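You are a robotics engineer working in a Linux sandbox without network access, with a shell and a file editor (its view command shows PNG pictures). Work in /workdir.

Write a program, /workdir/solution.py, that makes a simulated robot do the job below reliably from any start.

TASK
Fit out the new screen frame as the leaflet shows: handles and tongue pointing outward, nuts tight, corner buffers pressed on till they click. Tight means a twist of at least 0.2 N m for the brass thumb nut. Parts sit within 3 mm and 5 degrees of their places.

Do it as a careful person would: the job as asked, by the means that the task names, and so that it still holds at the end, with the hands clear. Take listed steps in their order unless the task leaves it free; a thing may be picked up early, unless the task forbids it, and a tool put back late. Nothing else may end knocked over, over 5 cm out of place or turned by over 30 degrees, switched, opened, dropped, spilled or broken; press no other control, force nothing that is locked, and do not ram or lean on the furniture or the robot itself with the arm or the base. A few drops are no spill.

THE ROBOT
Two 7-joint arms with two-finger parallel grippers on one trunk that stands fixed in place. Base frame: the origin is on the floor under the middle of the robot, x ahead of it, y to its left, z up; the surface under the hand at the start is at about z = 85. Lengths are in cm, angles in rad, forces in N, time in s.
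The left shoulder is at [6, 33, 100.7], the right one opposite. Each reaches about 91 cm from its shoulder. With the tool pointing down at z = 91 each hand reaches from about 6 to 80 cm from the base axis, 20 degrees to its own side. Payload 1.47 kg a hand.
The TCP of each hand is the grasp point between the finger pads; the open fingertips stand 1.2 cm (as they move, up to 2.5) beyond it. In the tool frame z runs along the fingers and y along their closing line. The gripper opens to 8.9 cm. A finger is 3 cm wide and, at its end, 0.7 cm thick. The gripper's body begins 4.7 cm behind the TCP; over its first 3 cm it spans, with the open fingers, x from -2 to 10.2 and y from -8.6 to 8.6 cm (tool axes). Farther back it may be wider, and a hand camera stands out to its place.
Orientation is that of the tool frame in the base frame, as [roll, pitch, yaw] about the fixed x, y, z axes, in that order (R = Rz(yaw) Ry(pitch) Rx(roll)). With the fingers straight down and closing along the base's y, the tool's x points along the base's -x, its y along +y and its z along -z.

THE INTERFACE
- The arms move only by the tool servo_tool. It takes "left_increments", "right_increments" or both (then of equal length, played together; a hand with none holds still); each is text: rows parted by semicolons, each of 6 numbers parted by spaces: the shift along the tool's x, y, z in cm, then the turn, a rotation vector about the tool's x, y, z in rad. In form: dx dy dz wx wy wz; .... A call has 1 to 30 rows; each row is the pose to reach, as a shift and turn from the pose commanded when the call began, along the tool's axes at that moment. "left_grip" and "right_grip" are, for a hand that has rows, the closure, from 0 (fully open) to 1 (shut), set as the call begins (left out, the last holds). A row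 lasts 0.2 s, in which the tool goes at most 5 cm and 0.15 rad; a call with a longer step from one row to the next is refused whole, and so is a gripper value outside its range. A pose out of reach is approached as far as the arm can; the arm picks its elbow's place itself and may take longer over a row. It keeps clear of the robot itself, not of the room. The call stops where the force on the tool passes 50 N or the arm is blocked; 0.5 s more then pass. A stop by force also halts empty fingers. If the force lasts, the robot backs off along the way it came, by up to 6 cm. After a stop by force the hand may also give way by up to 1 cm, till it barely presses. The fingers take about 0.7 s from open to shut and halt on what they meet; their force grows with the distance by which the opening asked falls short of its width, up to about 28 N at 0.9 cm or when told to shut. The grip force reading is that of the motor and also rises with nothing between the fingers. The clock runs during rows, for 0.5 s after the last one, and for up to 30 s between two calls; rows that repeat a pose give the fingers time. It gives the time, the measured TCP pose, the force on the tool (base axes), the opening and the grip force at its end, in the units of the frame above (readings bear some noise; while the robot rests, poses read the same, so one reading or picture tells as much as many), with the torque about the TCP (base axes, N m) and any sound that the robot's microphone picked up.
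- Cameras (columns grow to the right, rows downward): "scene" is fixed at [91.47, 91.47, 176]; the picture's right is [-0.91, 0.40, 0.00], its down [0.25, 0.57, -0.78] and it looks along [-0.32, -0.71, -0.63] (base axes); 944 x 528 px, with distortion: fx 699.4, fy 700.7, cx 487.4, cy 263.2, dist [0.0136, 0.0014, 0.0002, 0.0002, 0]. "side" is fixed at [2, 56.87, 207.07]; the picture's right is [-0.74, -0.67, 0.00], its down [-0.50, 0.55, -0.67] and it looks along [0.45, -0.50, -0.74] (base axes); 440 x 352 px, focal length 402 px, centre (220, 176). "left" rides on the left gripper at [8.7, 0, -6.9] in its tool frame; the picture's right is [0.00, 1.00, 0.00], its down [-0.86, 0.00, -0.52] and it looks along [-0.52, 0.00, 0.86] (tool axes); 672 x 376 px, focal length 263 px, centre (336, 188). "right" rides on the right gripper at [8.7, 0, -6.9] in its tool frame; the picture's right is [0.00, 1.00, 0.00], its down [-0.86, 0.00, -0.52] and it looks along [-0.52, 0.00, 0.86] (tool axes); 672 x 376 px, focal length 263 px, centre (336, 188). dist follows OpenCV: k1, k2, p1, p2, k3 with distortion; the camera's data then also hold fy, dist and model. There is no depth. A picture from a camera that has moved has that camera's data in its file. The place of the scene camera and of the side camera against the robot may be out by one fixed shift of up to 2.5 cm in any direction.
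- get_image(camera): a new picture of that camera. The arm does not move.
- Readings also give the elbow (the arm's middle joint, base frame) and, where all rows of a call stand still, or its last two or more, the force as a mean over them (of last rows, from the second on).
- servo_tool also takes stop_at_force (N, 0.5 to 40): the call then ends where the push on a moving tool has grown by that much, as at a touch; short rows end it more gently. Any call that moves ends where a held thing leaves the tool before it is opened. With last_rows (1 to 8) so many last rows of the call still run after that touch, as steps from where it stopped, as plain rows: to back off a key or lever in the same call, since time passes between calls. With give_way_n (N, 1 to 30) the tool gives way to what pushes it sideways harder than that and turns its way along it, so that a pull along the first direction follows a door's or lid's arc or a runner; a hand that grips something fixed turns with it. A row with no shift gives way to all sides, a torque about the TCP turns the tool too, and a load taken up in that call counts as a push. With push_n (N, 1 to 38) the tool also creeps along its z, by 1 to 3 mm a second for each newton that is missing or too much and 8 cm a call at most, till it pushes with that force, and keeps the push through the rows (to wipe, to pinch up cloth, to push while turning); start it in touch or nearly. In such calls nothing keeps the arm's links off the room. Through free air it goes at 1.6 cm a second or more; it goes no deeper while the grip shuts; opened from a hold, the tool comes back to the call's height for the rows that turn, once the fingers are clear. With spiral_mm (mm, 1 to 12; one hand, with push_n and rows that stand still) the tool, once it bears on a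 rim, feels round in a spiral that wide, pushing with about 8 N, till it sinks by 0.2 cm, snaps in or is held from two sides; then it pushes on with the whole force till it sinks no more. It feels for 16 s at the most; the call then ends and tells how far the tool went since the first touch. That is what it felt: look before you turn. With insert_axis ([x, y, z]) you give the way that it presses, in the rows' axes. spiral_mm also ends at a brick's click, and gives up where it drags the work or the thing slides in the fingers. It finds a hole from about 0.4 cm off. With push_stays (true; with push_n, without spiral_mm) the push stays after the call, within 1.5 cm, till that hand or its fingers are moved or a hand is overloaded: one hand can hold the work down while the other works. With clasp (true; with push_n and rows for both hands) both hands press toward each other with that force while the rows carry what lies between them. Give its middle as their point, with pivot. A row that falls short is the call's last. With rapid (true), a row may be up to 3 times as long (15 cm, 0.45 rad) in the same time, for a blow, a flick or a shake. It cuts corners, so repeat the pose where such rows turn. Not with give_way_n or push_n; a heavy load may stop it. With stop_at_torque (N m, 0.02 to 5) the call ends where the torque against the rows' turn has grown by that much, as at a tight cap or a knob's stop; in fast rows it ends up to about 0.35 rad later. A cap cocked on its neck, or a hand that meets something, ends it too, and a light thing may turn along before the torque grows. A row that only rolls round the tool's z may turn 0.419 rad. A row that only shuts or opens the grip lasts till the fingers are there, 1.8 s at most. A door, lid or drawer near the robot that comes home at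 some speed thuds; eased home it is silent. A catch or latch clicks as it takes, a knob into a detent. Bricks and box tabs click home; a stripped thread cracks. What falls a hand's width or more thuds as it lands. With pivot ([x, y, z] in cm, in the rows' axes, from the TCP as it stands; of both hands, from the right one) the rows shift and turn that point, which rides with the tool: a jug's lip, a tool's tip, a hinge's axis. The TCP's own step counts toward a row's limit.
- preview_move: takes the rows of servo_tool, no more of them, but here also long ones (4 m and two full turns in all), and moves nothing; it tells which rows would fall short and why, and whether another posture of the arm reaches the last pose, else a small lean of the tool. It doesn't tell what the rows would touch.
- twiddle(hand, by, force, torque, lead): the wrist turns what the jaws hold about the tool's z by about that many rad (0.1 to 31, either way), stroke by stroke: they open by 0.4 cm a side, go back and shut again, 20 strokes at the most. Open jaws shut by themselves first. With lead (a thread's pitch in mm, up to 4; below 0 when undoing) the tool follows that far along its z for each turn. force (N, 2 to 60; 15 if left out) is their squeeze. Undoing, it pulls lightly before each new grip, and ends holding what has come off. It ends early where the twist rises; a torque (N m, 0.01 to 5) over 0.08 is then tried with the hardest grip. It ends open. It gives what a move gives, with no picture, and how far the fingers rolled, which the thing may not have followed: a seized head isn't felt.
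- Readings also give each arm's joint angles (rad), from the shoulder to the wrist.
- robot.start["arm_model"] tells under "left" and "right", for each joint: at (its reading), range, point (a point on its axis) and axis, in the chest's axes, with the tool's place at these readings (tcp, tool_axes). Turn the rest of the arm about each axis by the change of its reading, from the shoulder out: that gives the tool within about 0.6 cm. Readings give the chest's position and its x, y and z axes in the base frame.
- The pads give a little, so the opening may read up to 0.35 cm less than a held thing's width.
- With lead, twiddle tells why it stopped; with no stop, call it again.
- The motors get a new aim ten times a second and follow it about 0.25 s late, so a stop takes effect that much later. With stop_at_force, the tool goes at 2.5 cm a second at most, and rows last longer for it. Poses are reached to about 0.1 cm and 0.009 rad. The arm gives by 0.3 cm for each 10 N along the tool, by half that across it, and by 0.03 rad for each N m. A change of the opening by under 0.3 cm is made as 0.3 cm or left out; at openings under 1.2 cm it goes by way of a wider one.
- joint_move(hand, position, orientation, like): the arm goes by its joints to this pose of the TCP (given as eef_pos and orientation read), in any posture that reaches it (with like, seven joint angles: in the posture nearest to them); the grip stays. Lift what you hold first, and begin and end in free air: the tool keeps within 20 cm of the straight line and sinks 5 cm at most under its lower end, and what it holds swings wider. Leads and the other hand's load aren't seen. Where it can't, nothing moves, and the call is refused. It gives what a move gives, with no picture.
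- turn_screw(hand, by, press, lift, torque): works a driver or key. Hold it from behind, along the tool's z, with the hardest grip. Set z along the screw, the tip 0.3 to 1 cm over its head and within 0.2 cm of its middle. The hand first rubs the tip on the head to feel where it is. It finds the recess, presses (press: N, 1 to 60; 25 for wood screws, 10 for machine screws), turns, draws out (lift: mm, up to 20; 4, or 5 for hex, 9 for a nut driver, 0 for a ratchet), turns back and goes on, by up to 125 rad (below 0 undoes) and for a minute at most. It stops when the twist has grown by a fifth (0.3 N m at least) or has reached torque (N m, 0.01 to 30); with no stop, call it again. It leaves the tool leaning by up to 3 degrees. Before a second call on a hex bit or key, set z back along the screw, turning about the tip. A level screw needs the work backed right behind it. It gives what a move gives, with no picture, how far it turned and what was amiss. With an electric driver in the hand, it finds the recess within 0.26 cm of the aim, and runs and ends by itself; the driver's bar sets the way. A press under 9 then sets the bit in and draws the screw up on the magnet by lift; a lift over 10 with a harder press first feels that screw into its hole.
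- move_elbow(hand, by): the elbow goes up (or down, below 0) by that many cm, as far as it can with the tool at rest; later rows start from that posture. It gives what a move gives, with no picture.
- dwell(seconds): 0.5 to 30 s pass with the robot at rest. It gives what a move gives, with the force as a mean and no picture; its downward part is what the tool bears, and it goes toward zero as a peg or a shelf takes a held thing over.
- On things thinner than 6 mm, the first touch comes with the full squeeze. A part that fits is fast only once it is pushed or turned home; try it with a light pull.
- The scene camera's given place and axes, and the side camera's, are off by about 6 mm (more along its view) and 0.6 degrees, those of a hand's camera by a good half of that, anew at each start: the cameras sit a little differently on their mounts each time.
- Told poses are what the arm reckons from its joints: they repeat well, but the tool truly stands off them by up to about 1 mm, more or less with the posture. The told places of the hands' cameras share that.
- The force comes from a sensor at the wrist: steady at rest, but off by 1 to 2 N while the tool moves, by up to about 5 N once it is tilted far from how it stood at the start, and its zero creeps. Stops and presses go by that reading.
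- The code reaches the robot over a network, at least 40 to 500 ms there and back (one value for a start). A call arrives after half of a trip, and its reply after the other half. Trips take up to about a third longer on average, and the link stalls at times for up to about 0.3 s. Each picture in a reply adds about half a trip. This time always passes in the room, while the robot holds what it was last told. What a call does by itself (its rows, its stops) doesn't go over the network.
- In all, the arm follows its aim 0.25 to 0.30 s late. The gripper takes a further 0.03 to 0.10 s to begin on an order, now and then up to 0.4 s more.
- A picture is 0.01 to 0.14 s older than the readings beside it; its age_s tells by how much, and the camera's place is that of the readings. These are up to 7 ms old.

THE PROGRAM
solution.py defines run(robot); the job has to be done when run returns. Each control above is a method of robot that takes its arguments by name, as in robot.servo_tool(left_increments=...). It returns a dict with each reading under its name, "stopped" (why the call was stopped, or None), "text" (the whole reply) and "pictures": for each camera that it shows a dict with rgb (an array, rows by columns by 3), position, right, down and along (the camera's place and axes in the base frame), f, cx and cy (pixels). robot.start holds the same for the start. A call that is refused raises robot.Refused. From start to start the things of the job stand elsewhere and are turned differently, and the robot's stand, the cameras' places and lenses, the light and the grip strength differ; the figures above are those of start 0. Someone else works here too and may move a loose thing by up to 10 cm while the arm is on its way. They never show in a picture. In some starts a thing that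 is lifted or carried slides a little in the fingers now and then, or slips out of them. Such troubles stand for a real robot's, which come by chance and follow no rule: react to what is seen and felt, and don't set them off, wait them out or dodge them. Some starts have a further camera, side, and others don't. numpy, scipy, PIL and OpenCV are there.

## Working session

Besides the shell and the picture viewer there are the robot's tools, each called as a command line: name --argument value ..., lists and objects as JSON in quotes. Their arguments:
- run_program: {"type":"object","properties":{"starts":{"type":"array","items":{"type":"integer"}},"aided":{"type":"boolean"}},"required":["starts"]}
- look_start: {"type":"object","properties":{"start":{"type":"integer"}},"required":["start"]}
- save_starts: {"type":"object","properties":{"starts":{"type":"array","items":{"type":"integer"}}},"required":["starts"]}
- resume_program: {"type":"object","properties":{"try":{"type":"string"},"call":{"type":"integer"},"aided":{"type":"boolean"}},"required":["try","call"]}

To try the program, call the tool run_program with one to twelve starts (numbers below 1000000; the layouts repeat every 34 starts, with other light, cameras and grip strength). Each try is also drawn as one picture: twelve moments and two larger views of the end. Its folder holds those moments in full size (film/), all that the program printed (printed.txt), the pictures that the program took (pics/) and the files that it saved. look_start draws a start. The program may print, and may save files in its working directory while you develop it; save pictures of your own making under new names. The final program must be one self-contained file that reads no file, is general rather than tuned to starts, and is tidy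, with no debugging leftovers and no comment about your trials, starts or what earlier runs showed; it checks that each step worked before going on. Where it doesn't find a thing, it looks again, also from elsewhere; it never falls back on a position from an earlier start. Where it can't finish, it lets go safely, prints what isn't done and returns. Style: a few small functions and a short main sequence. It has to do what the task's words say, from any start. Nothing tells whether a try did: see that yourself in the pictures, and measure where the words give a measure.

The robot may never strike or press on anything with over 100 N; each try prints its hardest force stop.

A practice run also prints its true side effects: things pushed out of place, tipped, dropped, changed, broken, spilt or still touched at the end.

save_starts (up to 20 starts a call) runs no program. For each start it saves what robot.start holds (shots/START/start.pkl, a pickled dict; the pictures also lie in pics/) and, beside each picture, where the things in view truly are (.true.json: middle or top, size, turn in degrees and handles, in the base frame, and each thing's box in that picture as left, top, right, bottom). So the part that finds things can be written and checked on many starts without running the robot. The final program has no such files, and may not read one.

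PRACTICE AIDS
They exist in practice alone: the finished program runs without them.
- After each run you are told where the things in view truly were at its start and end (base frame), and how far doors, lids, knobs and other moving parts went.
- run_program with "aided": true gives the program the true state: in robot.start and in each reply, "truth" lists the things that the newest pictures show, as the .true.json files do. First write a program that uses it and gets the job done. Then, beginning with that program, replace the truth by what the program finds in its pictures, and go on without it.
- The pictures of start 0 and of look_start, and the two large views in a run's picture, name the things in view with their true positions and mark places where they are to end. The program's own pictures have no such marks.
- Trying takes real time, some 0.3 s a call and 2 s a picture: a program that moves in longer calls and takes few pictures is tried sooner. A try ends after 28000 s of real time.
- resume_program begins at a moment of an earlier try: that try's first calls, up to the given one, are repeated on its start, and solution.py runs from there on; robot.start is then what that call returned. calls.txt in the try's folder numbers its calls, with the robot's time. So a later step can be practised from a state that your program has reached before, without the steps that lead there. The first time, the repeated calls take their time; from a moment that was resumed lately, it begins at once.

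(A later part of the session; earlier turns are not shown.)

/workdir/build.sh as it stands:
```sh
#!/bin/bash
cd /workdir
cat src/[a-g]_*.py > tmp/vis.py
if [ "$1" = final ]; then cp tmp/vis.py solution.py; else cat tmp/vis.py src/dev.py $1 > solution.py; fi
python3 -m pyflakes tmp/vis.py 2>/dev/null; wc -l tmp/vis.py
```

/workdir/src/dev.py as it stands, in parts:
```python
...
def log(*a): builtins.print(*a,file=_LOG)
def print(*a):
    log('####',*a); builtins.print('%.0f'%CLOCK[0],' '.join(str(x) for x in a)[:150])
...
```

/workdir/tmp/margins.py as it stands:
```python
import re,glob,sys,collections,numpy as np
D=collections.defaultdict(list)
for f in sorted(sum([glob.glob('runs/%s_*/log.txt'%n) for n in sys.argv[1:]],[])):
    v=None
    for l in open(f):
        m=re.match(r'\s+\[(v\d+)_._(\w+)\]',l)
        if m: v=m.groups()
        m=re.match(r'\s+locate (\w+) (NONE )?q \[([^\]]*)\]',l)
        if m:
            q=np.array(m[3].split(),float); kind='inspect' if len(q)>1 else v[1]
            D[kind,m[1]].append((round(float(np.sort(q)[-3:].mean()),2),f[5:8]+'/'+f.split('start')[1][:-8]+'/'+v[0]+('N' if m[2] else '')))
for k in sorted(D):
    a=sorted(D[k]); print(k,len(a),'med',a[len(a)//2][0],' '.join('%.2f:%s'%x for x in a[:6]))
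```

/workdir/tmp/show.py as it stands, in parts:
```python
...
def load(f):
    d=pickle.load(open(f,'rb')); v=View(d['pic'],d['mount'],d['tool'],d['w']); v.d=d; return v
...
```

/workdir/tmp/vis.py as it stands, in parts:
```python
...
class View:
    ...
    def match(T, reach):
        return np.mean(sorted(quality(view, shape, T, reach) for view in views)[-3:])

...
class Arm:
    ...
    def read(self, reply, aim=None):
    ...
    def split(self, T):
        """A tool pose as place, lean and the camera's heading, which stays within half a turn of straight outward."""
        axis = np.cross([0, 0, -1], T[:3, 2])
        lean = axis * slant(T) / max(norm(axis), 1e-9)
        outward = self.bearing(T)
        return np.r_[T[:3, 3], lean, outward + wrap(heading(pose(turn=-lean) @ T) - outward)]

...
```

```bash
cd /workdir; python3 - <<'EOF'
import pickle,numpy as np
from PIL import Image
ims=[pickle.load(open('runs/034_start71/'+n+'.pkl','rb'))['pic']['rgb'] for n in ('v117_r_align','v118_r_fit_part')]
Image.fromarray(np.uint8(np.hstack(ims))).save('tmp/a.png')
EOF
grep -h "rolled" runs/034_start*/log.txt | sed 's/.*q7 [-0-9.]* //' | sort | uniq -c | sort -rn | head -8; python3 tmp/margins.py 034 | tail -30
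```

```text
      8 the twist at the wrist rose to the torque asked for {'fingers rolled': 0.175, 'strokes': 2}
      7 the twist at the wrist rose to the torque asked for {'fingers rolled': 0.192, 'strokes': 2}
      4 the twist at the wrist rose to the torque asked for {'fingers rolled': 0.017, 'strokes': 2}
      3 the twist at the wrist rose to the torque asked for {'fingers rolled': 0.367, 'strokes': 2}
      3 the twist at the wrist rose to the torque asked for {'fingers rolled': 0.035, 'strokes': 2}
      2 the twist at the wrist rose to the torque asked for {'fingers rolled': 0.768, 'strokes': 2}
      2 the twist at the wrist rose to the torque asked for {'fingers rolled': 0.349, 'strokes': 2}
      1 the twist at the wrist rose to the torque asked for {'fingers rolled': 4.328, 'strokes': 6}
('align', 'buffer') 48 med 0.9 0.65:034/73/v093 0.69:034/77/v115 0.75:034/76/v093 0.75:034/77/v110 0.75:034/78/v093 0.77:034/74/v108
('align', 'handle') 24 med 0.76 0.69:034/70/v060 0.69:034/78/v060 0.71:034/76/v060 0.72:034/74/v055 0.72:034/81/v055 0.73:034/71/v055
('align', 'nut') 36 med 0.92 0.85:034/76/v075 0.86:034/72/v096 0.87:034/79/v088 0.88:034/77/v092 0.88:034/78/v088 0.89:034/75/v070
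('align', 'tongue') 12 med 0.84 0.74:034/76/v065 0.79:034/71/v074 0.79:034/75/v065 0.80:034/73/v065 0.80:034/80/v065 0.83:034/72/v065
('confirm', 'buffer') 145 med 0.99 0.82:034/78/v092 0.85:034/77/v124 0.87:034/73/v092 0.87:034/77/v119 0.90:034/77/v114 0.91:034/71/v106
('confirm', 'handle') 78 med 0.84 0.67:034/72/v058 0.69:034/81/v054 0.70:034/72/v053 0.70:034/72/v059 0.71:034/72/v054 0.72:034/74/v054
('confirm', 'nut') 145 med 0.93 0.64:034/71/v088 0.65:034/72/v082 0.65:034/78/v079 0.66:034/70/v079 0.66:034/81/v079 0.67:034/74/v079
('confirm', 'tongue') 39 med 0.89 0.74:034/75/v063 0.76:034/76/v064 0.78:034/79/v063 0.78:034/79/v064 0.80:034/80/v064 0.81:034/75/v064
('fit_part', 'buffer') 48 med 0.99 0.96:034/73/v094 0.96:034/76/v094 0.97:034/77/v116 0.97:034/77/v126 0.98:034/72/v117 0.98:034/77/v111
('fit_part', 'handle') 24 med 0.86 0.78:034/78/v061 0.81:034/72/v061 0.81:034/73/v061 0.81:034/74/v061 0.81:034/77/v078 0.82:034/76/v061
('fit_part', 'nut') 36 med 0.9 0.77:034/76/v089 0.81:034/77/v106 0.81:034/78/v089 0.83:034/73/v089 0.85:034/77/v088 0.86:034/79/v089
('fit_part', 'tongue') 12 med 0.93 0.87:034/80/v066 0.92:034/76/v066 0.92:034/77/v083 0.92:034/79/v066 0.93:034/70/v066 0.93:034/71/v075
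('inspect', 'buffer') 49 med 1.0 0.95:034/72/v022 0.95:034/76/v022 0.98:034/73/v022 0.98:034/77/v022 0.98:034/77/v043 0.98:034/77/v047
('inspect', 'handle') 26 med 0.93 0.82:034/72/v014 0.84:034/72/v018 0.87:034/77/v060 0.88:034/76/v018 0.89:034/76/v014 0.91:034/71/v018
('inspect', 'nut') 49 med 0.96 0.89:034/73/v083 0.89:034/77/v031 0.91:034/77/v035 0.91:034/77/v039 0.92:034/76/v083 0.92:034/77/v100
('inspect', 'tongue') 13 med 0.98 0.96:034/77/v027 0.97:034/71/v070 0.97:034/79/v027 0.97:034/80/v027 0.97:034/81/v027 0.98:034/70/v027
('look_at', 'buffer') 51 med 1.0 0.96:034/74/v039 0.97:034/70/v039 0.97:034/78/v039 0.97:034/79/v039 0.97:034/81/v039 0.98:034/71/v039
('look_at', 'handle') 28 med 0.87 0.69:034/81/v010 0.71:034/80/v010 0.81:034/73/v010 0.83:034/77/v056 0.84:034/74/v010 0.84:034/79/v010
('look_at', 'nut') 39 med 0.98 0.89:034/77/v027 0.90:034/77/v027 0.91:034/72/v070 0.91:034/77/v027 0.94:034/72/v027 0.95:034/71/v027
('look_at', 'tongue') 13 med 0.98 0.86:034/77/v023 0.96:034/72/v023 0.97:034/73/v023 0.97:034/74/v023 0.97:034/81/v023 0.98:034/70/v023
```

View /workdir/tmp/a.png

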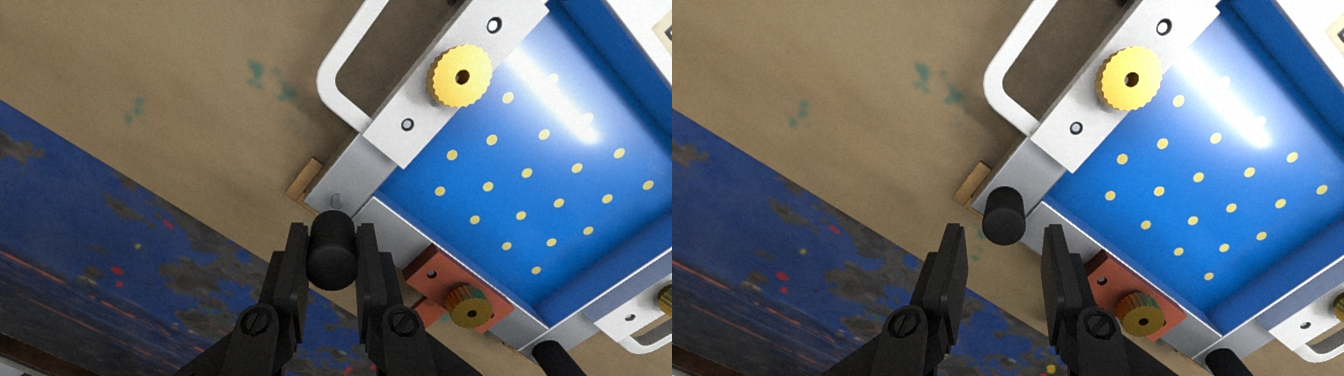

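```bash
cd /workdir; rm -rf tmp/src_v3; cp -r src tmp/src_v3; grep -ho "'heard': '[^']*'" runs/034*/log.txt | sort | uniq -c; ./build.sh tmp/x_both.py; df -h . | tail -1
```

```text
     48 'heard': 'snap'
956 tmp/vis.py
/dev/vda        252G   17G   66G  20% /
```

run_program --starts '[43,53,36,39,41,44,45,50]' --aided true

```text
start 43: the program ran to its end; ended at 1198 s after 732 calls; force stops 0; side effects: none; picture: runs/035_start43/film.png
truly, at the start (base frame, cm): screen handle middle [74.0, 32.5, 87.6], turned -90.0 degrees; screen handle middle [74.0, 22.2, 87.6], turned -90.0 degrees; register tongue middle [75.8, -25.0, 86.8], turned 180.0 degrees; brass thumb nut middle [67.0, -19.0, 87.0], turned -90.0 degrees; brass thumb nut middle [67.0, -25.0, 87.0], turned -90.0 degrees; brass thumb nut middle [67.0, -31.0, 87.0], turned -90.0 degrees; corner buffer middle [61.0, 34.5, 87.8], turned -90.0 degrees; corner buffer middle [61.0, -19.0, 87.8], turned -90.0 degrees; corner buffer middle [61.0, -25.0, 87.8], turned -90.0 degrees; corner buffer middle [61.0, -31.0, 87.8], turned -90.0 degrees
truly, at the end (base frame, cm): screen handle middle [67.5, 14.3, 89.2], turned 90.0 degrees; screen handle middle [67.5, -12.2, 89.2], turned -90.0 degrees; register tongue middle [56.0, 1.1, 89.2], turned 180.0 degrees; brass thumb nut middle [67.5, 12.3, 90.6], turned -148.0 degrees; brass thumb nut middle [67.5, -10.3, 90.6], turned -102.0 degrees; brass thumb nut middle [58.2, 1.0, 90.6], turned -111.0 degrees; corner buffer middle [58.2, 12.3, 90.2], turned 24.0 degrees; corner buffer middle [76.8, 12.3, 90.2], turned -54.0 degrees; corner buffer middle [76.8, -10.3, 90.2], turned -76.0 degrees; corner buffer middle [58.2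, -10.3, 90.2], turned -76.0 degrees; small squeegee middle [53.7, 57.0, 88.4], turned -90.0 degrees; front panel of the first station middle [42.7, -68.2, 85.0], its own corners [[38.8, -52.4, 85.0], [38.4, -82.5, 85.0], [49.0, -84.9, 85.0], [50.2, -53.0, 85.0]], 100% lying open; first near wing screw middle [18.8, -69.6, 87.5], turned to 0.0 degrees (shut 0.0, open 180.0); middle panel of the first station middle [59.0, -69.7, 85.0], its own corners [[55.0, -54.1, 85.0], [54.7, -84.0, 85.0], [65.1, -86.0, 85.0], [66.4, -55.0, 85.0]], 100% lying open; sample screen middle [72.5, 57.0, 86.3], turned -90.0 degrees; first near register stop middle [19.3, -69.6, 84.3], slid to 0.0 (shut -4.0, open 4.0)
truly, parts that move: first near wing screw turns from 0 (shut) to 180 (open) degrees: 0 at the start, 0 to 0 on the way, 0 at the end; first near register stop slides from -40 (shut) to 40 (open) mm: 0 at the start, 0 to 0 on the way, 0 at the end
319 Setback with the right handle: test drop of handle
397 Setback with the tongue: test drop of tongue
467 Setback with the right nut: test drop of nut
890 Setback with the far left buffer: the buffer is no longer there
1067 Setback with the near left buffer: test drop of buffer
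1193 The frame is fitted out.

start 53: the program ran to its end; ended at 1807 s after 890 calls; force stops 0; side effects: none; picture: runs/035_start53/film.png
truly, at the start (base frame, cm): screen handle middle [74.0, 32.5, 87.6], turned -90.0 degrees; screen handle middle [74.0, 22.2, 87.6], turned -90.0 degrees; register tongue middle [75.8, -25.0, 86.8], turned 180.0 degrees; brass thumb nut middle [67.0, -19.0, 87.0], turned -90.0 degrees; brass thumb nut middle [67.0, -25.0, 87.0], turned -90.0 degrees; brass thumb nut middle [67.0, -31.0, 87.0], turned -90.0 degrees; corner buffer middle [61.0, 34.5, 87.8], turned -90.0 degrees; corner buffer middle [61.0, -19.0, 87.8], turned -90.0 degrees; corner buffer middle [61.0, -25.0, 87.8], turned -90.0 degrees; corner buffer middle [61.0, -31.0, 87.8], turned -90.0 degrees; front panel of the first station middle [42.7, -68.2, 85.0], its own corners [[38.8, -52.4, 85.0], [38.4, -82.5, 85.0], [49.0, -84.9, 85.0], [50.2, -53.0, 85.0]], 100% lying open; first near register stop middle [19.3, -69.6, 84.3], slid to 0.0 (shut -4.0, open 4.0); middle panel of the first station middle [59.0, -69.7, 85.0], its own corners [[55.0, -54.1, 85.0], [54.7, -84.0, 85.0], [65.1, -86.0, 85.0], [66.4, -55.0, 85.0]], 100% lying open; screen parts board middle [65.0, 1.0, 86.0], turned -90.0 degrees; new screen frame middle [67.5, 1.0, 88.3], turned -90.0 degrees
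truly, at the end (base frame, cm): screen handle middle [67.5, 14.2, 89.2], turned 90.0 degrees; screen handle middle [67.3, -12.3, 89.2], turned -91.0 degrees; register tongue middle [55.9, 1.0, 89.2], turned 180.0 degrees; brass thumb nut middle [58.1, 1.0, 90.6], turned -172.0 degrees; brass thumb nut middle [66.2, -12.9, 87.4], turned -1.0 degrees; brass thumb nut middle [67.3, -10.3, 90.6], turned -116.0 degrees; corner buffer middle [61.0, 34.5, 87.8], turned -90.0 degrees; corner buffer middle [60.9, -19.0, 87.8], turned -90.0 degrees; corner buffer middle [60.9, -25.0, 87.8], turned -90.0 degrees; corner buffer middle [60.9, -31.0, 87.8], turned -90.0 degrees; small squeegee middle [53.7, 57.0, 88.4], turned -90.0 degrees; front panel of the first station middle [42.7, -68.2, 85.0], its own corners [[38.8, -52.4, 85.0], [38.4, -82.5, 85.0], [49.0, -84.9, 85.0], [50.2, -53.0, 85.0]], 100% lying open; first near wing screw middle [18.8, -69.6, 87.5], turned to 0.0 degrees (shut 0.0, open 180.0); middle panel of the first station middle [59.0, -69.7, 85.0], its own corners [[55.0, -54.1, 85.0], [54.7, -84.0, 85.0], [65.1, -86.0, 85.0], [66.4, -55.0, 85.0]], 100% lying open; sample screen middle [72.5, 57.0, 86.3], turned -90.0 degrees; first near register stop middle [19.3, -69.6, 84.3], slid to 0.0 (shut -4.0, open 4.0)
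truly, parts that move: first near register stop slides from -40 (shut) to 40 (open) mm: 0 at the start, 0 to 0 on the way, 0 at the end; first near wing screw turns from 0 (shut) to 180 (open) degrees: 0 at the start, 0 to 0 on the way, 0 at the end
330 Setback with the left handle: test drop of handle
458 Setback with the tongue: test drop of tongue
606 Setback with the right nut: test drop of nut
899 Setback with the left nut: the nut is wedged in
1138 Setback with the left nut: no loose nut is to be seen
1243 Setback with the left nut: the nut is wedged in
1351 Setback with the left nut: the nut is wedged in
1479 Setback with the left nut: the nut is wedged in
1617 Setback with the left nut: no loose nut is to be seen
1799 Setback with the left nut: the nut is wedged in
1799 Stopped: the left nut could not be fitted. Not done: left nut, far left buffer, far right buffer, near right buffer, near left buffer.

start 36: the program ran to its end; ended at 2164 s after 1068 calls; force stops 0; side effects: none; picture: runs/035_start36/film.png
truly, at the start (base frame, cm): screen handle middle [74.0, 32.5, 87.6], turned -90.0 degrees; screen handle middle [74.0, 22.2, 87.6], turned -90.0 degrees; register tongue middle [75.8, -25.0, 86.8], turned 180.0 degrees; brass thumb nut middle [67.0, -19.0, 87.0], turned -90.0 degrees; brass thumb nut middle [67.0, -25.0, 87.0], turned -90.0 degrees; brass thumb nut middle [67.0, -31.0, 87.0], turned -90.0 degrees; corner buffer middle [61.0, 34.5, 87.8], turned -90.0 degrees; corner buffer middle [61.0, -19.0, 87.8], turned -90.0 degrees; corner buffer middle [61.0, -25.0, 87.8], turned -90.0 degrees; corner buffer middle [61.0, -31.0, 87.8], turned -90.0 degrees; front panel of the first station middle [42.7, -68.2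, 85.0], its own corners [[38.8, -52.5, 85.0], [38.4, -82.5, 85.0], [49.0, -84.9, 85.0], [50.2, -53.1, 85.0]], 100% lying open; first near wing screw middle [18.8, -69.6, 87.5], turned to 0.0 degrees (shut 0.0, open 180.0); first near register stop middle [19.2, -69.6, 84.3], slid to 0.0 (shut -4.0, open 4.0); middle panel of the first station middle [58.9, -69.7, 85.0], its own corners [[55.0, -54.2, 85.0], [54.7, -84.0, 85.0], [65.1, -86.0, 85.0], [66.4, -55.0, 85.0]], 100% lying open
truly, at the end (base frame, cm): screen handle middle [65.1, 14.1, 89.2], turned 90.0 degrees; screen handle middle [64.9, -12.5, 89.2], turned -90.0 degrees; register tongue middle [53.5, 0.8, 89.2], turned 180.0 degrees; brass thumb nut middle [55.7, 0.9, 90.6], turned -180.0 degrees; brass thumb nut middle [64.3, -14.5, 87.3], turned -127.0 degrees; corner buffer middle [58.8, 34.4, 87.8], turned -90.0 degrees; corner buffer middle [58.4, -19.1, 87.8], turned -90.0 degrees; corner buffer middle [58.4, -31.1, 87.8], turned -90.0 degrees; small squeegee middle [53.7, 57.0, 88.4], turned -90.0 degrees; front panel of the first station middle [42.7, -68.2, 85.0], its own corners [[38.8, -52.5, 85.0], [38.4, -82.5, 85.0], [49.0, -84.9, 85.0], [50.2, -53.1, 85.0]], 100% lying open; first near wing screw middle [18.8, -69.6, 87.5], turned to 0.0 degrees (shut 0.0, open 180.0); middle panel of the first station middle [58.9, -69.7, 85.0], its own corners [[55.0, -54.2, 85.0], [54.7, -84.0, 85.0], [65.1, -86.0, 85.0], [66.4, -55.0, 85.0]], 100% lying open; sample screen middle [72.5, 57.0, 86.3], turned -90.0 degrees; first near register stop middle [19.2, -69.6, 84.3], slid to 0.0 (shut -4.0, open 4.0)
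truly, parts that move: first near wing screw turns from 0 (shut) to 180 (open) degrees: 0 at the start, 0 to 0 on the way, 0 at the end; first near register stop slides from -40 (shut) to 40 (open) mm: 0 at the start, 0 to 0 on the way, 0 at the end
364 Setback with the right handle: test drop of handle
462 Setback with the tongue: the tongue is no longer there
771 Setback with the tongue: test drop of tongue
966 Setback with the right nut: test drop of nut
1346 Setback with the left nut: the nut is wedged in
1520 Setback with the left nut: the nut is wedged in
1660 Setback with the left nut: no loose nut is to be seen
1814 Setback with the left nut: the nut is wedged in
1998 Setback with the left nut: the nut is wedged in
2156 Setback with the left nut: the nut is wedged in
2156 Stopped: the left nut could not be fitted. Not done: left nut, far left buffer, far right buffer, near right buffer, near left buffer.

start 39: the program ran to its end; ended at 1724 s after 973 calls; force stops 0; side effects: none; picture: runs/035_start39/film.png
truly, at the start (base frame, cm): screen handle middle [74.0, 32.5, 87.6], turned -90.0 degrees; screen handle middle [74.0, 22.2, 87.6], turned -90.0 degrees; register tongue middle [75.8, -25.0, 86.8], turned 180.0 degrees; brass thumb nut middle [67.0, -19.0, 87.0], turned -90.0 degrees; brass thumb nut middle [67.0, -25.0, 87.0], turned -90.0 degrees; brass thumb nut middle [67.0, -31.0, 87.0], turned -90.0 degrees; corner buffer middle [61.0, 34.5, 87.8], turned -90.0 degrees; corner buffer middle [61.0, -19.0, 87.8], turned -90.0 degrees; corner buffer middle [61.0, -25.0, 87.8], turned -90.0 degrees; corner buffer middle [61.0, -31.0, 87.8], turned -90.0 degrees; screen parts board middle [65.0, 1.0, 86.0], turned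 -90.0 degrees; new screen frame middle [67.5, 1.0, 88.3], turned -90.0 degrees
truly, at the end (base frame, cm): screen handle middle [67.6, 14.3, 89.2], turned 90.0 degrees; screen handle middle [67.5, -12.2, 89.2], turned -90.0 degrees; register tongue middle [56.0, 1.1, 89.2], turned -180.0 degrees; brass thumb nut middle [58.3, 1.0, 90.6], turned 176.0 degrees; brass thumb nut middle [67.6, -10.3, 90.6], turned -101.0 degrees; brass thumb nut middle [67.6, 12.3, 90.6], turned 174.0 degrees; corner buffer middle [76.9, 12.3, 90.2], turned -98.0 degrees; corner buffer middle [58.3, -10.3, 90.2], turned -66.0 degrees; corner buffer middle [76.9, -10.3, 90.2], turned -79.0 degrees; corner buffer middle [58.3, 12.3, 90.2], turned -42.0 degrees; small squeegee middle [53.7, 57.0, 88.4], turned -90.0 degrees; front panel of the first station middle [42.7, -68.2, 85.0], its own corners [[38.8, -52.5, 85.0], [38.4, -82.5, 85.0], [49.0, -84.9, 85.0], [50.2, -53.1, 85.0]], 100% lying open; first near wing screw middle [18.8, -69.6, 87.5], turned to 0.0 degrees (shut 0.0, open 180.0); middle panel of the first station middle [58.9, -69.7, 85.0], its own corners [[55.0, -54.2, 85.0], [54.7, -84.0, 85.0], [65.1, -86.0, 85.0], [66.4, -55.0, 85.0]], 100% lying open; sample screen middle [72.5, 57.0, 86.3], turned -90.0 degrees; first near register stop middle [19.2, -69.6, 84.3], slid to 0.0 (shut -4.0, open 4.0)
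truly, parts that move: first near wing screw turns from 0 (shut) to 180 (open) degrees: 0 at the start, 0 to 0 on the way, 0 at the end; first near register stop slides from -40 (shut) to 40 (open) mm: 0 at the start, 0 to 0 on the way, 0 at the end
286 Setback with the left handle: the part has slipped out of the fingers
403 Setback with the tongue: test drop of tongue
646 Setback with the tongue's nut: test drop of nut
1151 Setback with the near left buffer: test drop of buffer
1270 Setback with the near left buffer: the fingers met something
1354 Setback with the near left buffer: the fingers met something
1461 Setback with the near left buffer: the part has slipped out of the fingers
1717 The frame is fitted out.

start 41: the program ran to its end; ended at 3224 s after 1497 calls; force stops 0; side effects: none; picture: runs/035_start41/film.png
truly, at the start (base frame, cm): screen handle middle [74.0, 32.5, 87.6], turned -90.0 degrees; screen handle middle [74.0, 22.2, 87.6], turned -90.0 degrees; register tongue middle [75.8, -25.0, 86.8], turned 180.0 degrees; brass thumb nut middle [67.0, -19.0, 87.0], turned -90.0 degrees; brass thumb nut middle [67.0, -25.0, 87.0], turned -90.0 degrees; brass thumb nut middle [67.0, -31.0, 87.0], turned -90.0 degrees; corner buffer middle [61.0, 34.5, 87.8], turned -90.0 degrees; corner buffer middle [61.0, -19.0, 87.8], turned -90.0 degrees; corner buffer middle [61.0, -25.0, 87.8], turned -90.0 degrees; corner buffer middle [61.0, -31.0, 87.8], turned -90.0 degrees; front panel of the first station middle [42.7, -68.2, 85.0], its own corners [[38.8, -52.5, 85.0], [38.4, -82.5, 85.0], [49.0, -84.9, 85.0], [50.2, -53.1, 85.0]], 100% lying open; first near register stop middle [19.2, -69.6, 84.3], slid to 0.0 (shut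 -4.0, open 4.0); middle panel of the first station middle [58.9, -69.7, 85.0], its own corners [[55.0, -54.2, 85.0], [54.7, -84.0, 85.0], [65.1, -86.0, 85.0], [66.4, -55.0, 85.0]], 100% lying open; screen parts board middle [65.0, 1.0, 86.0], turned -90.0 degrees; new screen frame middle [67.5, 1.0, 88.3], turned -90.0 degrees
truly, at the end (base frame, cm): screen handle middle [67.2, 19.5, 89.2], turned 88.0 degrees; screen handle middle [66.2, -7.0, 89.2], turned -92.0 degrees; register tongue middle [55.2, 6.7, 89.2], turned 178.0 degrees; brass thumb nut middle [67.1, 17.6, 90.6], turned -113.0 degrees; brass thumb nut middle [66.3, -5.0, 90.6], turned -106.0 degrees; brass thumb nut middle [57.4, 6.6, 90.6], turned -99.0 degrees; corner buffer middle [76.4, 17.2, 90.2], turned -97.0 degrees; corner buffer middle [75.6, -5.3, 90.2], turned -84.0 degrees; corner buffer middle [57.0, -4.7, 90.2], turned -71.0 degrees; corner buffer middle [65.6, -9.3, 87.4], turned -73.0 degrees; small squeegee middle [55.9, 60.5, 87.8], turned -92.0 degrees; front panel of the first station middle [42.7, -68.2, 85.0], its own corners [[38.8, -52.5, 85.0], [38.4, -82.5, 85.0], [49.0, -84.9, 85.0], [50.2, -53.1, 85.0]], 100% lying open; first near wing screw middle [18.8, -69.6, 87.5], turned to 0.0 degrees (shut 0.0, open 180.0); middle panel of the first station middle [58.9, -69.7, 85.0], its own corners [[55.0, -54.2, 85.0], [54.7, -84.0, 85.0], [65.1, -86.0, 85.0], [66.4, -55.0, 85.0]], 100% lying open; first near register stop middle [19.2, -69.6, 84.3], slid to 0.0 (shut -4.0, open 4.0)
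truly, parts that move: first near register stop slides from -40 (shut) to 40 (open) mm: 0 at the start, 0 to 0 on the way, 0 at the end; first near wing screw turns from 0 (shut) to 180 (open) degrees: 0 at the start, 0 to 0 on the way, 0 at the end
351 Setback with the left handle: test drop of handle
487 Setback with the tongue: test drop of tongue
1066 Setback with the left nut: test drop of nut
1127 Setback with the left nut: the part has slipped out of the fingers
1460 Setback with the far right buffer: test drop of buffer
1630 Setback with the near left buffer: the buffer is not in the grip
1955 Setback with the near left buffer: no loose buffer is to be seen
2038 Setback with the near left buffer: the buffer is stuck fast
2145 Setback with the near left buffer: the buffer is stuck fast
2230 Setback with the near left buffer: the buffer is stuck fast
2418 Setback with the near left buffer: no loose buffer is to be seen
2592 Setback with the near left buffer: the buffer is stuck fast
2778 Setback with the near left buffer: no loose buffer is to be seen
2966 Setback with the near left buffer: no loose buffer is to be seen
3214 Setback with the near left buffer: no loose buffer is to be seen
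3214 Stopped: the near left buffer could not be fitted. Not done: near left buffer.

start 44: the program ran to its end; ended at 1422 s after 808 calls; force stops 0; side effects: none; picture: runs/035_start44/film.png
truly, at the start (base frame, cm): screen handle middle [74.0, 32.5, 87.6], turned -90.0 degrees; screen handle middle [74.0, 22.2, 87.6], turned -90.0 degrees; register tongue middle [75.8, -25.0, 86.8], turned 180.0 degrees; brass thumb nut middle [67.0, -19.0, 87.0], turned -90.0 degrees; brass thumb nut middle [67.0, -25.0, 87.0], turned -90.0 degrees; brass thumb nut middle [67.0, -31.0, 87.0], turned -90.0 degrees; corner buffer middle [61.0, 34.5, 87.8], turned -90.0 degrees; corner buffer middle [61.0, -19.0, 87.8], turned -90.0 degrees; corner buffer middle [61.0, -25.0, 87.8], turned -90.0 degrees; corner buffer middle [61.0, -31.0, 87.8], turned -90.0 degrees; front panel of the first station middle [42.7, -68.2, 85.0], its own corners [[38.8, -52.5, 85.0], [38.4, -82.5, 85.0], [49.0, -84.9, 85.0], [50.2, -53.1, 85.0]], 100% lying open; first near wing screw middle [18.8, -69.6, 87.5], turned to 0.0 degrees (shut 0.0, open 180.0); small squeegee middle [53.7, 57.0, 88.4], turned -90.0 degrees; first near register stop middle [19.2, -69.6, 84.3], slid to 0.0 (shut -4.0, open 4.0); middle panel of the first station middle [58.9, -69.7, 85.0], its own corners [[55.0, -54.2, 85.0], [54.7, -84.0, 85.0], [65.1, -86.0, 85.0], [66.4, -55.0, 85.0]], 100% lying open
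truly, at the end (base frame, cm): screen handle middle [67.5, 14.3, 89.2], turned 90.0 degrees; screen handle middle [67.4, -12.2, 89.2], turned -90.0 degrees; register tongue middle [56.0, 1.1, 89.2], turned 180.0 degrees; brass thumb nut middle [58.2, 1.0, 90.6], turned -176.0 degrees; brass thumb nut middle [67.4, -10.3, 90.6], turned -103.0 degrees; brass thumb nut middle [67.5, 12.3, 90.6], turned -71.0 degrees; corner buffer middle [76.8, 12.3, 90.2], turned -84.0 degrees; corner buffer middle [58.2, 12.3, 90.2], turned -178.0 degrees; corner buffer middle [76.7, -10.3, 90.2], turned -76.0 degrees; corner buffer middle [58.1, -10.3, 90.2], turned -73.0 degrees; small squeegee middle [53.7, 57.0, 88.4], turned -90.0 degrees; front panel of the first station middle [42.7, -68.2, 85.0], its own corners [[38.8, -52.5, 85.0], [38.4, -82.5, 85.0], [49.0, -84.9, 85.0], [50.2, -53.1, 85.0]], 100% lying open; first near wing screw middle [18.8, -69.6, 87.5], turned to 0.0 degrees (shut 0.0, open 180.0); middle panel of the first station middle [58.9, -69.7, 85.0], its own corners [[55.0, -54.2, 85.0], [54.7, -84.0, 85.0], [65.1, -86.0, 85.0], [66.4, -55.0, 85.0]], 100% lying open; sample screen middle [72.5, 57.0, 86.3], turned -90.0 degrees; first near register stop middle [19.2, -69.6, 84.3], slid to 0.0 (shut -4.0, open 4.0)
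truly, parts that move: first near wing screw turns from 0 (shut) to 180 (open) degrees: 0 at the start, 0 to 0 on the way, 0 at the end; first near register stop slides from -40 (shut) to 40 (open) mm: 0 at the start, 0 to 0 on the way, 0 at the end
290 Setback with the left handle: test drop of handle
406 Setback with the tongue: test drop of tongue
598 Setback with the tongue's nut: test drop of nut
1082 Setback with the near right buffer: test drop of buffer
1222 Setback with the near left buffer: the buffer is not in the grip
1417 The frame is fitted out.

start 45: the program ran to its end; ended at 1405 s after 823 calls; force stops 0; side effects: none; picture: runs/035_start45/film.png
truly, at the start (base frame, cm): screen handle middle [74.0, 32.5, 87.6], turned -90.0 degrees; screen handle middle [74.0, 22.2, 87.6], turned -90.0 degrees; register tongue middle [75.8, -25.0, 86.8], turned 180.0 degrees; brass thumb nut middle [67.0, -19.0, 87.0], turned -90.0 degrees; brass thumb nut middle [67.0, -25.0, 87.0], turned -90.0 degrees; brass thumb nut middle [67.0, -31.0, 87.0], turned -90.0 degrees; corner buffer middle [61.0, 34.5, 87.8], turned -90.0 degrees; corner buffer middle [61.0, -19.0, 87.8], turned -90.0 degrees; corner buffer middle [61.0, -25.0, 87.8], turned -90.0 degrees; corner buffer middle [61.0, -31.0, 87.8], turned -90.0 degrees; front panel of the first station middle [42.7, -68.2, 85.0], its own corners [[38.8, -52.5, 85.0], [38.4, -82.5, 85.0], [49.0, -84.9, 85.0], [50.2, -53.1, 85.0]], 100% lying open; first near wing screw middle [18.8, -69.6, 87.5], turned to 0.0 degrees (shut 0.0, open 180.0); first near register stop middle [19.2, -69.6, 84.3], slid to 0.0 (shut -4.0, open 4.0); middle panel of the first station middle [58.9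, -69.7, 85.0], its own corners [[55.0, -54.2, 85.0], [54.7, -84.0, 85.0], [65.1, -86.0, 85.0], [66.4, -55.0, 85.0]], 100% lying open; screen parts board middle [65.0, 1.0, 86.0], turned -90.0 degrees
truly, at the end (base frame, cm): screen handle middle [67.5, 14.3, 89.2], turned 90.0 degrees; screen handle middle [67.5, -12.3, 89.2], turned -90.0 degrees; register tongue middle [56.0, 1.0, 89.2], turned 179.0 degrees; brass thumb nut middle [67.5, 12.3, 90.6], turned -130.0 degrees; brass thumb nut middle [67.5, -10.3, 90.6], turned -101.0 degrees; brass thumb nut middle [58.2, 1.0, 90.6], turned -58.0 degrees; corner buffer middle [76.8, 12.3, 90.2], turned -106.0 degrees; corner buffer middle [58.2, 12.3, 90.2], turned -141.0 degrees; corner buffer middle [76.8, -10.3, 90.2], turned -97.0 degrees; corner buffer middle [58.2, -10.3, 90.2], turned -66.0 degrees; small squeegee middle [53.7, 57.0, 88.4], turned -90.0 degrees; front panel of the first station middle [42.7, -68.2, 85.0], its own corners [[38.8, -52.5, 85.0], [38.4, -82.5, 85.0], [49.0, -84.9, 85.0], [50.2, -53.1, 85.0]], 100% lying open; first near wing screw middle [18.8, -69.6, 87.5], turned to 0.0 degrees (shut 0.0, open 180.0); middle panel of the first station middle [58.9, -69.7, 85.0], its own corners [[55.0, -54.2, 85.0], [54.7, -84.0, 85.0], [65.1, -86.0, 85.0], [66.4, -55.0, 85.0]], 100% lying open; sample screen middle [72.5, 57.0, 86.3], turned -90.0 degrees; first near register stop middle [19.2, -69.6, 84.3], slid to 0.0 (shut -4.0, open 4.0)
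truly, parts that move: first near wing screw turns from 0 (shut) to 180 (open) degrees: 0 at the start, 0 to 0 on the way, 0 at the end; first near register stop slides from -40 (shut) to 40 (open) mm: 0 at the start, 0 to 0 on the way, 0 at the end
388 Setback with the left handle: the part has slipped out of the fingers
511 Setback with the tongue: test drop of tongue
756 Setback with the tongue's nut: test drop of nut
1132 Setback with the far right buffer: test drop of buffer
1400 The frame is fitted out.

start 50: the program ran to its end; ended at 1487 s after 835 calls; force stops 0; side effects: none; picture: runs/035_start50/film.png
truly, at the start (base frame, cm): screen handle middle [74.0, 32.5, 87.6], turned -90.0 degrees; screen handle middle [74.0, 22.2, 87.6], turned -90.0 degrees; register tongue middle [75.8, -25.0, 86.8], turned 180.0 degrees; brass thumb nut middle [67.0, -19.0, 87.0], turned -90.0 degrees; brass thumb nut middle [67.0, -25.0, 87.0], turned -90.0 degrees; brass thumb nut middle [67.0, -31.0, 87.0], turned -90.0 degrees; corner buffer middle [61.0, 34.5, 87.8], turned -90.0 degrees; corner buffer middle [61.0, -19.0, 87.8], turned -90.0 degrees; corner buffer middle [61.0, -25.0, 87.8], turned -90.0 degrees; corner buffer middle [61.0, -31.0, 87.8], turned -90.0 degrees; small squeegee middle [53.7, 57.0, 88.4], turned -90.0 degrees
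truly, at the end (base frame, cm): screen handle middle [67.5, 14.2, 89.2], turned 90.0 degrees; screen handle middle [67.4, -12.3, 89.2], turned -90.0 degrees; register tongue middle [55.9, 0.9, 89.2], turned 180.0 degrees; brass thumb nut middle [58.2, 0.9, 90.6], turned -171.0 degrees; brass thumb nut middle [67.5, 12.2, 90.6], turned 148.0 degrees; brass thumb nut middle [67.5, -10.4, 90.6], turned -106.0 degrees; corner buffer middle [76.8, 12.2, 90.2], turned -114.0 degrees; corner buffer middle [76.8, -10.4, 90.2], turned -80.0 degrees; corner buffer middle [58.2, 12.2, 90.2], turned -100.0 degrees; corner buffer middle [58.2, -10.4, 90.2], turned -63.0 degrees; small squeegee middle [53.7, 57.0, 88.4], turned -90.0 degrees; front panel of the first station middle [42.7, -68.2, 85.0], its own corners [[38.8, -52.5, 85.0], [38.4, -82.5, 85.0], [49.0, -84.9, 85.0], [50.2, -53.1, 85.0]], 100% lying open; first near wing screw middle [18.8, -69.6, 87.5], turned to 0.0 degrees (shut 0.0, open 180.0); middle panel of the first station middle [58.9, -69.7, 85.0], its own corners [[55.0, -54.2, 85.0], [54.7, -84.0, 85.0], [65.1, -86.0, 85.0], [66.4, -55.0, 85.0]], 100% lying open; sample screen middle [72.5, 57.0, 86.3], turned -90.0 degrees; first near register stop middle [19.2, -69.6, 84.3], slid to 0.0 (shut -4.0, open 4.0)
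truly, parts that move: first near wing screw turns from 0 (shut) to 180 (open) degrees: 0 at the start, 0 to 0 on the way, 0 at the end; first near register stop slides from -40 (shut) to 40 (open) mm: 0 at the start, 0 to 0 on the way, 0 at the end
305 Setback with the left handle: test drop of handle
376 Setback with the right handle: the part has slipped out of the fingers
464 Setback with the tongue: test drop of tongue
551 Setback with the right nut: test drop of nut
883 Setback with the left nut: no loose nut is to be seen
986 Setback with the left nut: the fingers met something
1027 Setback with the left nut: the fingers met something
1343 Setback with the far right buffer: test drop of buffer
1480 The frame is fitted out.
```

```bash
cd /workdir; grep -n "mount\|== plan buffer\|####" runs/035_start41/log.txt | tail -32 | cut -c1-170; echo; python3 - <<'EOF'
import re
L=open('/workdir/runs/035_start41/log.txt').read().split('\n')
for l in L:
    m=re.match(r' *([\d.]+) (.) (\S+) +p \[([^\]]*)\].* f \[([^\]]*)\] mz (\S+) w (\S+)',l)
    if m and float(m[1])>1470:
        f=[float(x) for x in m[5].split()]
        if max(abs(f[0]),abs(f[1]))>3.5 or f[2]<-4 or 'stopped' in l: print(l[:190])
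EOF
```

```text
15:      mount [ 0.261 -0.055  0.141 -0.002  0.002  0.01 ] [67.493  0.96  86.408  0.     0.    -0.001] 4
27:      mount [ 0.066  0.039 -0.016 -0.002 -0.     0.001] [67.52   1.058 86.438  0.     0.     0.004] 4
154:#### Setback with the left handle: test drop of handle
238:#### Setback with the tongue: test drop of tongue
419: 889.8 r roll<screw_nut           p [ 67.56 -10.26  92.58] e [ 0.04  0.02 -0.03] r 2.261 f [0.4 0.6 0.1] mz -0.08 w 2.50 q3 0.2 q7 0.1 stopped in row 8 (right hand): 
481:1018.3 r roll<screw_nut           p [58.17  1.01 92.73] e [-0.04 -0.    0.01] r 1.706 f [ 0.5  1.  -0.1] mz 0.01 w 2.50 q3 0.2 q7 0.6 stopped in row 9 (right hand): t
507:#### Setback with the left nut: test drop of nut
537:#### Setback with the left nut: the part has slipped out of the fingers
644:1369.5 l roll<screw_nut           p [67.41 12.28 92.76] e [-0.16  0.01 -0.01] r 2.118 f [-0.5  0.3  0.4] mz -0.07 w 2.50 q3 0.3 q7 -0.1 stopped in row 8 (left hand): 
653:== plan buffer left cost 31.9 gc 0.0 w 2.3 lean 20 [61.  34.5 86.3] tilt 0 sl 20 tw -0.2 -> [76.8 12.3 88.6] cpu 0.2
680:== plan buffer right cost 32.1 gc 0.0 w 2.3 lean 20 [ 61.1 -31.   86.3] tilt 0 sl 20 tw -0.0 -> [ 76.8 -10.3  88.6] cpu 0.1
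698:#### Setback with the far right buffer: test drop of buffer
730:== plan buffer right cost 32.1 gc 0.0 w 2.3 lean 20 [ 61.1 -19.   86.3] tilt 0 sl 20 tw 0.0 -> [ 76.9 -10.2  88.6] cpu 1.9
757:== plan buffer right cost 30.0 gc 0.0 w 2.3 lean 0 [ 61.1 -25.   86.3] tilt 0 sl 0 tw 0.1 -> [ 58.3 -10.3  88.6] cpu 1.6
784:== plan buffer right cost 74.0 gc 11.5 w 2.3 lean 90 [ 67.6 -13.4  87.5] tilt 93 sl 46 tw 2.9 -> False cpu 1.5
789:#### Setback with the near left buffer: the buffer is not in the grip
807:      mount [ 0.3   -0.044  0.105 -0.002  0.     0.01 ] [66.726  6.234 86.436  0.     0.    -0.035] 4
819:      mount [ 0.039  0.083 -0.018 -0.     0.     0.004] [66.753  6.344 86.452  0.     0.    -0.033] 4
921:#### Setback with the near left buffer: no loose buffer is to be seen
948:== plan buffer right cost 38.4 gc 12.8 w 2.3 lean 90 [64.2 -9.6 87.4] tilt 91 sl 30 tw -0.0 -> False cpu 1.5
957:#### Setback with the near left buffer: the buffer is stuck fast
996:== plan buffer right cost 47.4 gc 12.8 w 2.3 lean 90 [64.2 -9.5 87.4] tilt 90 sl 30 tw -0.0 -> False cpu 1.4
1005:#### Setback with the near left buffer: the buffer is stuck fast
1034:== plan buffer right cost 56.0 gc 12.8 w 2.3 lean 90 [64.2 -9.4 87.5] tilt 92 sl 30 tw -0.0 -> False cpu 1.7
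1043:#### Setback with the near left buffer: the buffer is stuck fast
1123:#### Setback with the near left buffer: no loose buffer is to be seen
1185:== plan buffer right cost 49.7 gc 20.5 w 2.3 lean 120 [64.1 -9.4 87.4] tilt 90 sl 34 tw -0.2 -> False cpu 1.5
1194:#### Setback with the near left buffer: the buffer is stuck fast
1273:#### Setback with the near left buffer: no loose buffer is to be seen
1350:#### Setback with the near left buffer: no loose buffer is to be seen
1452:#### Setback with the near left buffer: no loose buffer is to be seen
1453:#### Stopped: the near left buffer could not be fitted. Not done: near left buffer.

1557.2 r lower<fit_part           p [ 76.12 -10.48  92.58] e [0.03 0.04 0.49] r 0.000 f [ 0.5 -0.3  1.5] mz 0.02 w 2.38 q3 0.7 q7 0.1 stopped in row 16 (right hand): the force on the tool ch
1600.6 r lower<fit_part           p [ 58.23 -10.29  92.36] e [ 0.04 -0.01  0.51] r 0.005 f [ 1.3 -0.1  1.5] mz 0.00 w 2.38 q3 0.8 q7 0.0 stopped in row 16 (right hand): the force on the tool
1637.4 r look_at<frame_stands     p [63.84 -9.78 98.07] e [ 2.17 -5.07 -1.71] r 1.080 f [0.9 0.2 0.9] mz 0.05 w 0.00 q3 1.3 q7 -1.6 stopped in row 11 (right hand): the held thing left the to
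2033.7 r is_fast<carry            p [ 65.23 -10.71  90.08] e [-0.07  0.04 -0.59] r 0.028 f [ 3.9  3.4 -7. ] mz -0.85 w 2.03 q3 0.8 q7 -0.0  
2141.1 r is_fast<carry            p [ 65.22 -10.57  90.27] e [-0.02  0.05 -0.37] r 0.029 f [ 2.6  1.7 -5.1] mz -0.80 w 2.03 q3 0.8 q7 -0.0  
2225.4 r is_fast<carry            p [ 65.2  -10.62  90.07] e [-0.07 -0.14 -0.67] r 0.030 f [ 1.2  2.2 -6.3] mz -0.80 w 1.99 q3 0.1 q7 -0.3  
2226.5 r is_fast<carry            p [ 65.24 -10.6   89.99] e [-0.03 -0.12  0.05] r 0.030 f [-3.6  1.3  3.4] mz -0.84 w 1.99 q3 0.1 q7 -0.3  
2586.1 r grip<grasp               p [ 64.28 -10.39  89.89] e [ 0.03 -0.37  0.08] r 0.013 f [-1.  -4.8  2.8] mz -0.10 w 2.15 q3 0.1 q7 -0.4  
2587.3 r is_fast<carry            p [ 64.27 -10.36  90.09] e [ 0.02 -0.34 -0.52] r 0.016 f [ 5.1 -3.  -5.8] mz -0.12 w 2.15 q3 0.1 q7 -0.4  
2588.4 r is_fast<carry            p [ 64.27 -10.39  89.91] e [ 0.02 -0.37  0.1 ] r 0.013 f [-0.3 -4.6  3. ] mz -0.10 w 2.15 q3 0.1 q7 -0.4  
```

```bash
cd /workdir; sed -n 784,800p runs/035_start41/log.txt | cut -c1-260; echo; grep -B3 -A1 "grip<release" runs/034_start70/log.txt | head -0; grep -h "grip<release" runs/035*/log.txt | awk '{for(i=1;i<=NF;i++) if($i=="w") print $(i+1)}' | sort -n | uniq -c | sort -rn | head -20
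```

```text
== plan buffer right cost 74.0 gc 11.5 w 2.3 lean 90 [ 67.6 -13.4  87.5] tilt 93 sl 46 tw 2.9 -> False cpu 1.5
1622.4 r grasp<try_seat           p [ 64.88 -14.71  95.96] e [-0.05 -0.03  0.05] r 0.004 f [ 0.1 -0.1  0.9] mz -0.02 w 3.51 q3 1.4 q7 -2.4  
1624.2 r grasp<try_seat           p [ 66.11 -15.48  95.83] e [-0.09  0.03 -0.04] r 0.006 f [ 0.6 -0.4  1.2] mz 0.03 w 3.51 q3 1.5 q7 -2.8  
1628.3 r grasp<try_seat           p [ 66.21 -15.56  89.54] e [ 0.01 -0.05  0.12] r 0.006 f [ 0.4 -1.8  3.3] mz 0.02 w 3.51 q3 1.4 q7 -2.8  
1630.4 r grip<grasp               p [ 66.14 -15.49  89.38] e [-0.06  0.02 -0.04] r 0.005 f [ 1.1 -1.6  1.1] mz 0.02 w 1.87 q3 1.4 q7 -2.8  
#### Setback with the near left buffer: the buffer is not in the grip
1632.5 r grip<release             p [ 66.14 -15.5   89.43] e [-0.06  0.01  0.01] r 0.005 f [0.5 0.1 1.5] mz 0.04 w 3.08 q3 1.4 q7 -2.8  
1634.4 r release<free_hand        p [ 66.17 -15.51  96.04] e [-0.03 -0.   -0.1 ] r 0.007 f [ 0.2 -2.1 -3.8] mz -0.01 w 3.16 q3 1.5 q7 -2.8  
1637.4 r look_at<frame_stands     p [63.84 -9.78 98.07] e [ 2.17 -5.07 -1.71] r 1.080 f [0.9 0.2 0.9] mz 0.05 w 0.00 q3 1.3 q7 -1.6 stopped in row 11 (right hand): the held thing left the tool; the commanded pose is now the measured one 
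   [v173_r_look_at]
1644.5 r park<use                 p [ 41.03 -38.62 110.41] e [-0.08  0.02 -0.09] r 0.007 f [0.6 0.3 0.2] mz 0.00 w 0.00 q3 2.5 q7 0.3  
1645.6 r park<use                 p [ 39.96 -39.97 110.97] e [-0.04  0.03 -0.03] r 0.006 f [0.8 0.  0.1] mz 0.01 w 0.00 q3 2.5 q7 0.3  
1649.7 r park<use                 p [ 39.96 -39.96 110.97] e [-0.04  0.04 -0.03] r 0.001 f [0.7 0.1 0.3] mz 0.01 w 0.00 q3 -0.0 q7 0.0  
1653.7 l look_at<find_frame       p [57.44  5.87 99.09] e [0.2  0.25 0.05] r 0.006 f [-1.7 -1.3  1.4] mz 0.14 w 0.00 q3 0.3 q7 0.0  
   [v174_l_look_at]
1657.8 l look_at<calibrate        p [61.04  8.61 96.4 ] e [-0.13 -0.19  0.03] r 0.005 f [-2.  -1.3  1.3] mz 0.15 w 0.00 q3 0.3 q7 0.1  
   [v175_l_look_at]

      8 3.51
      7 8.88
      7 1.15
      6 4.41
      6 4.39
      4 5.03
      4 5.00
      4 4.40
      4 3.53
      3 8.89
      3 8.87
      3 5.23
      3 3.57
      3 3.55
      3 1.21
      3 1.19
      2 5.25
      2 5.21
      2 5.17
      2 5.16
```

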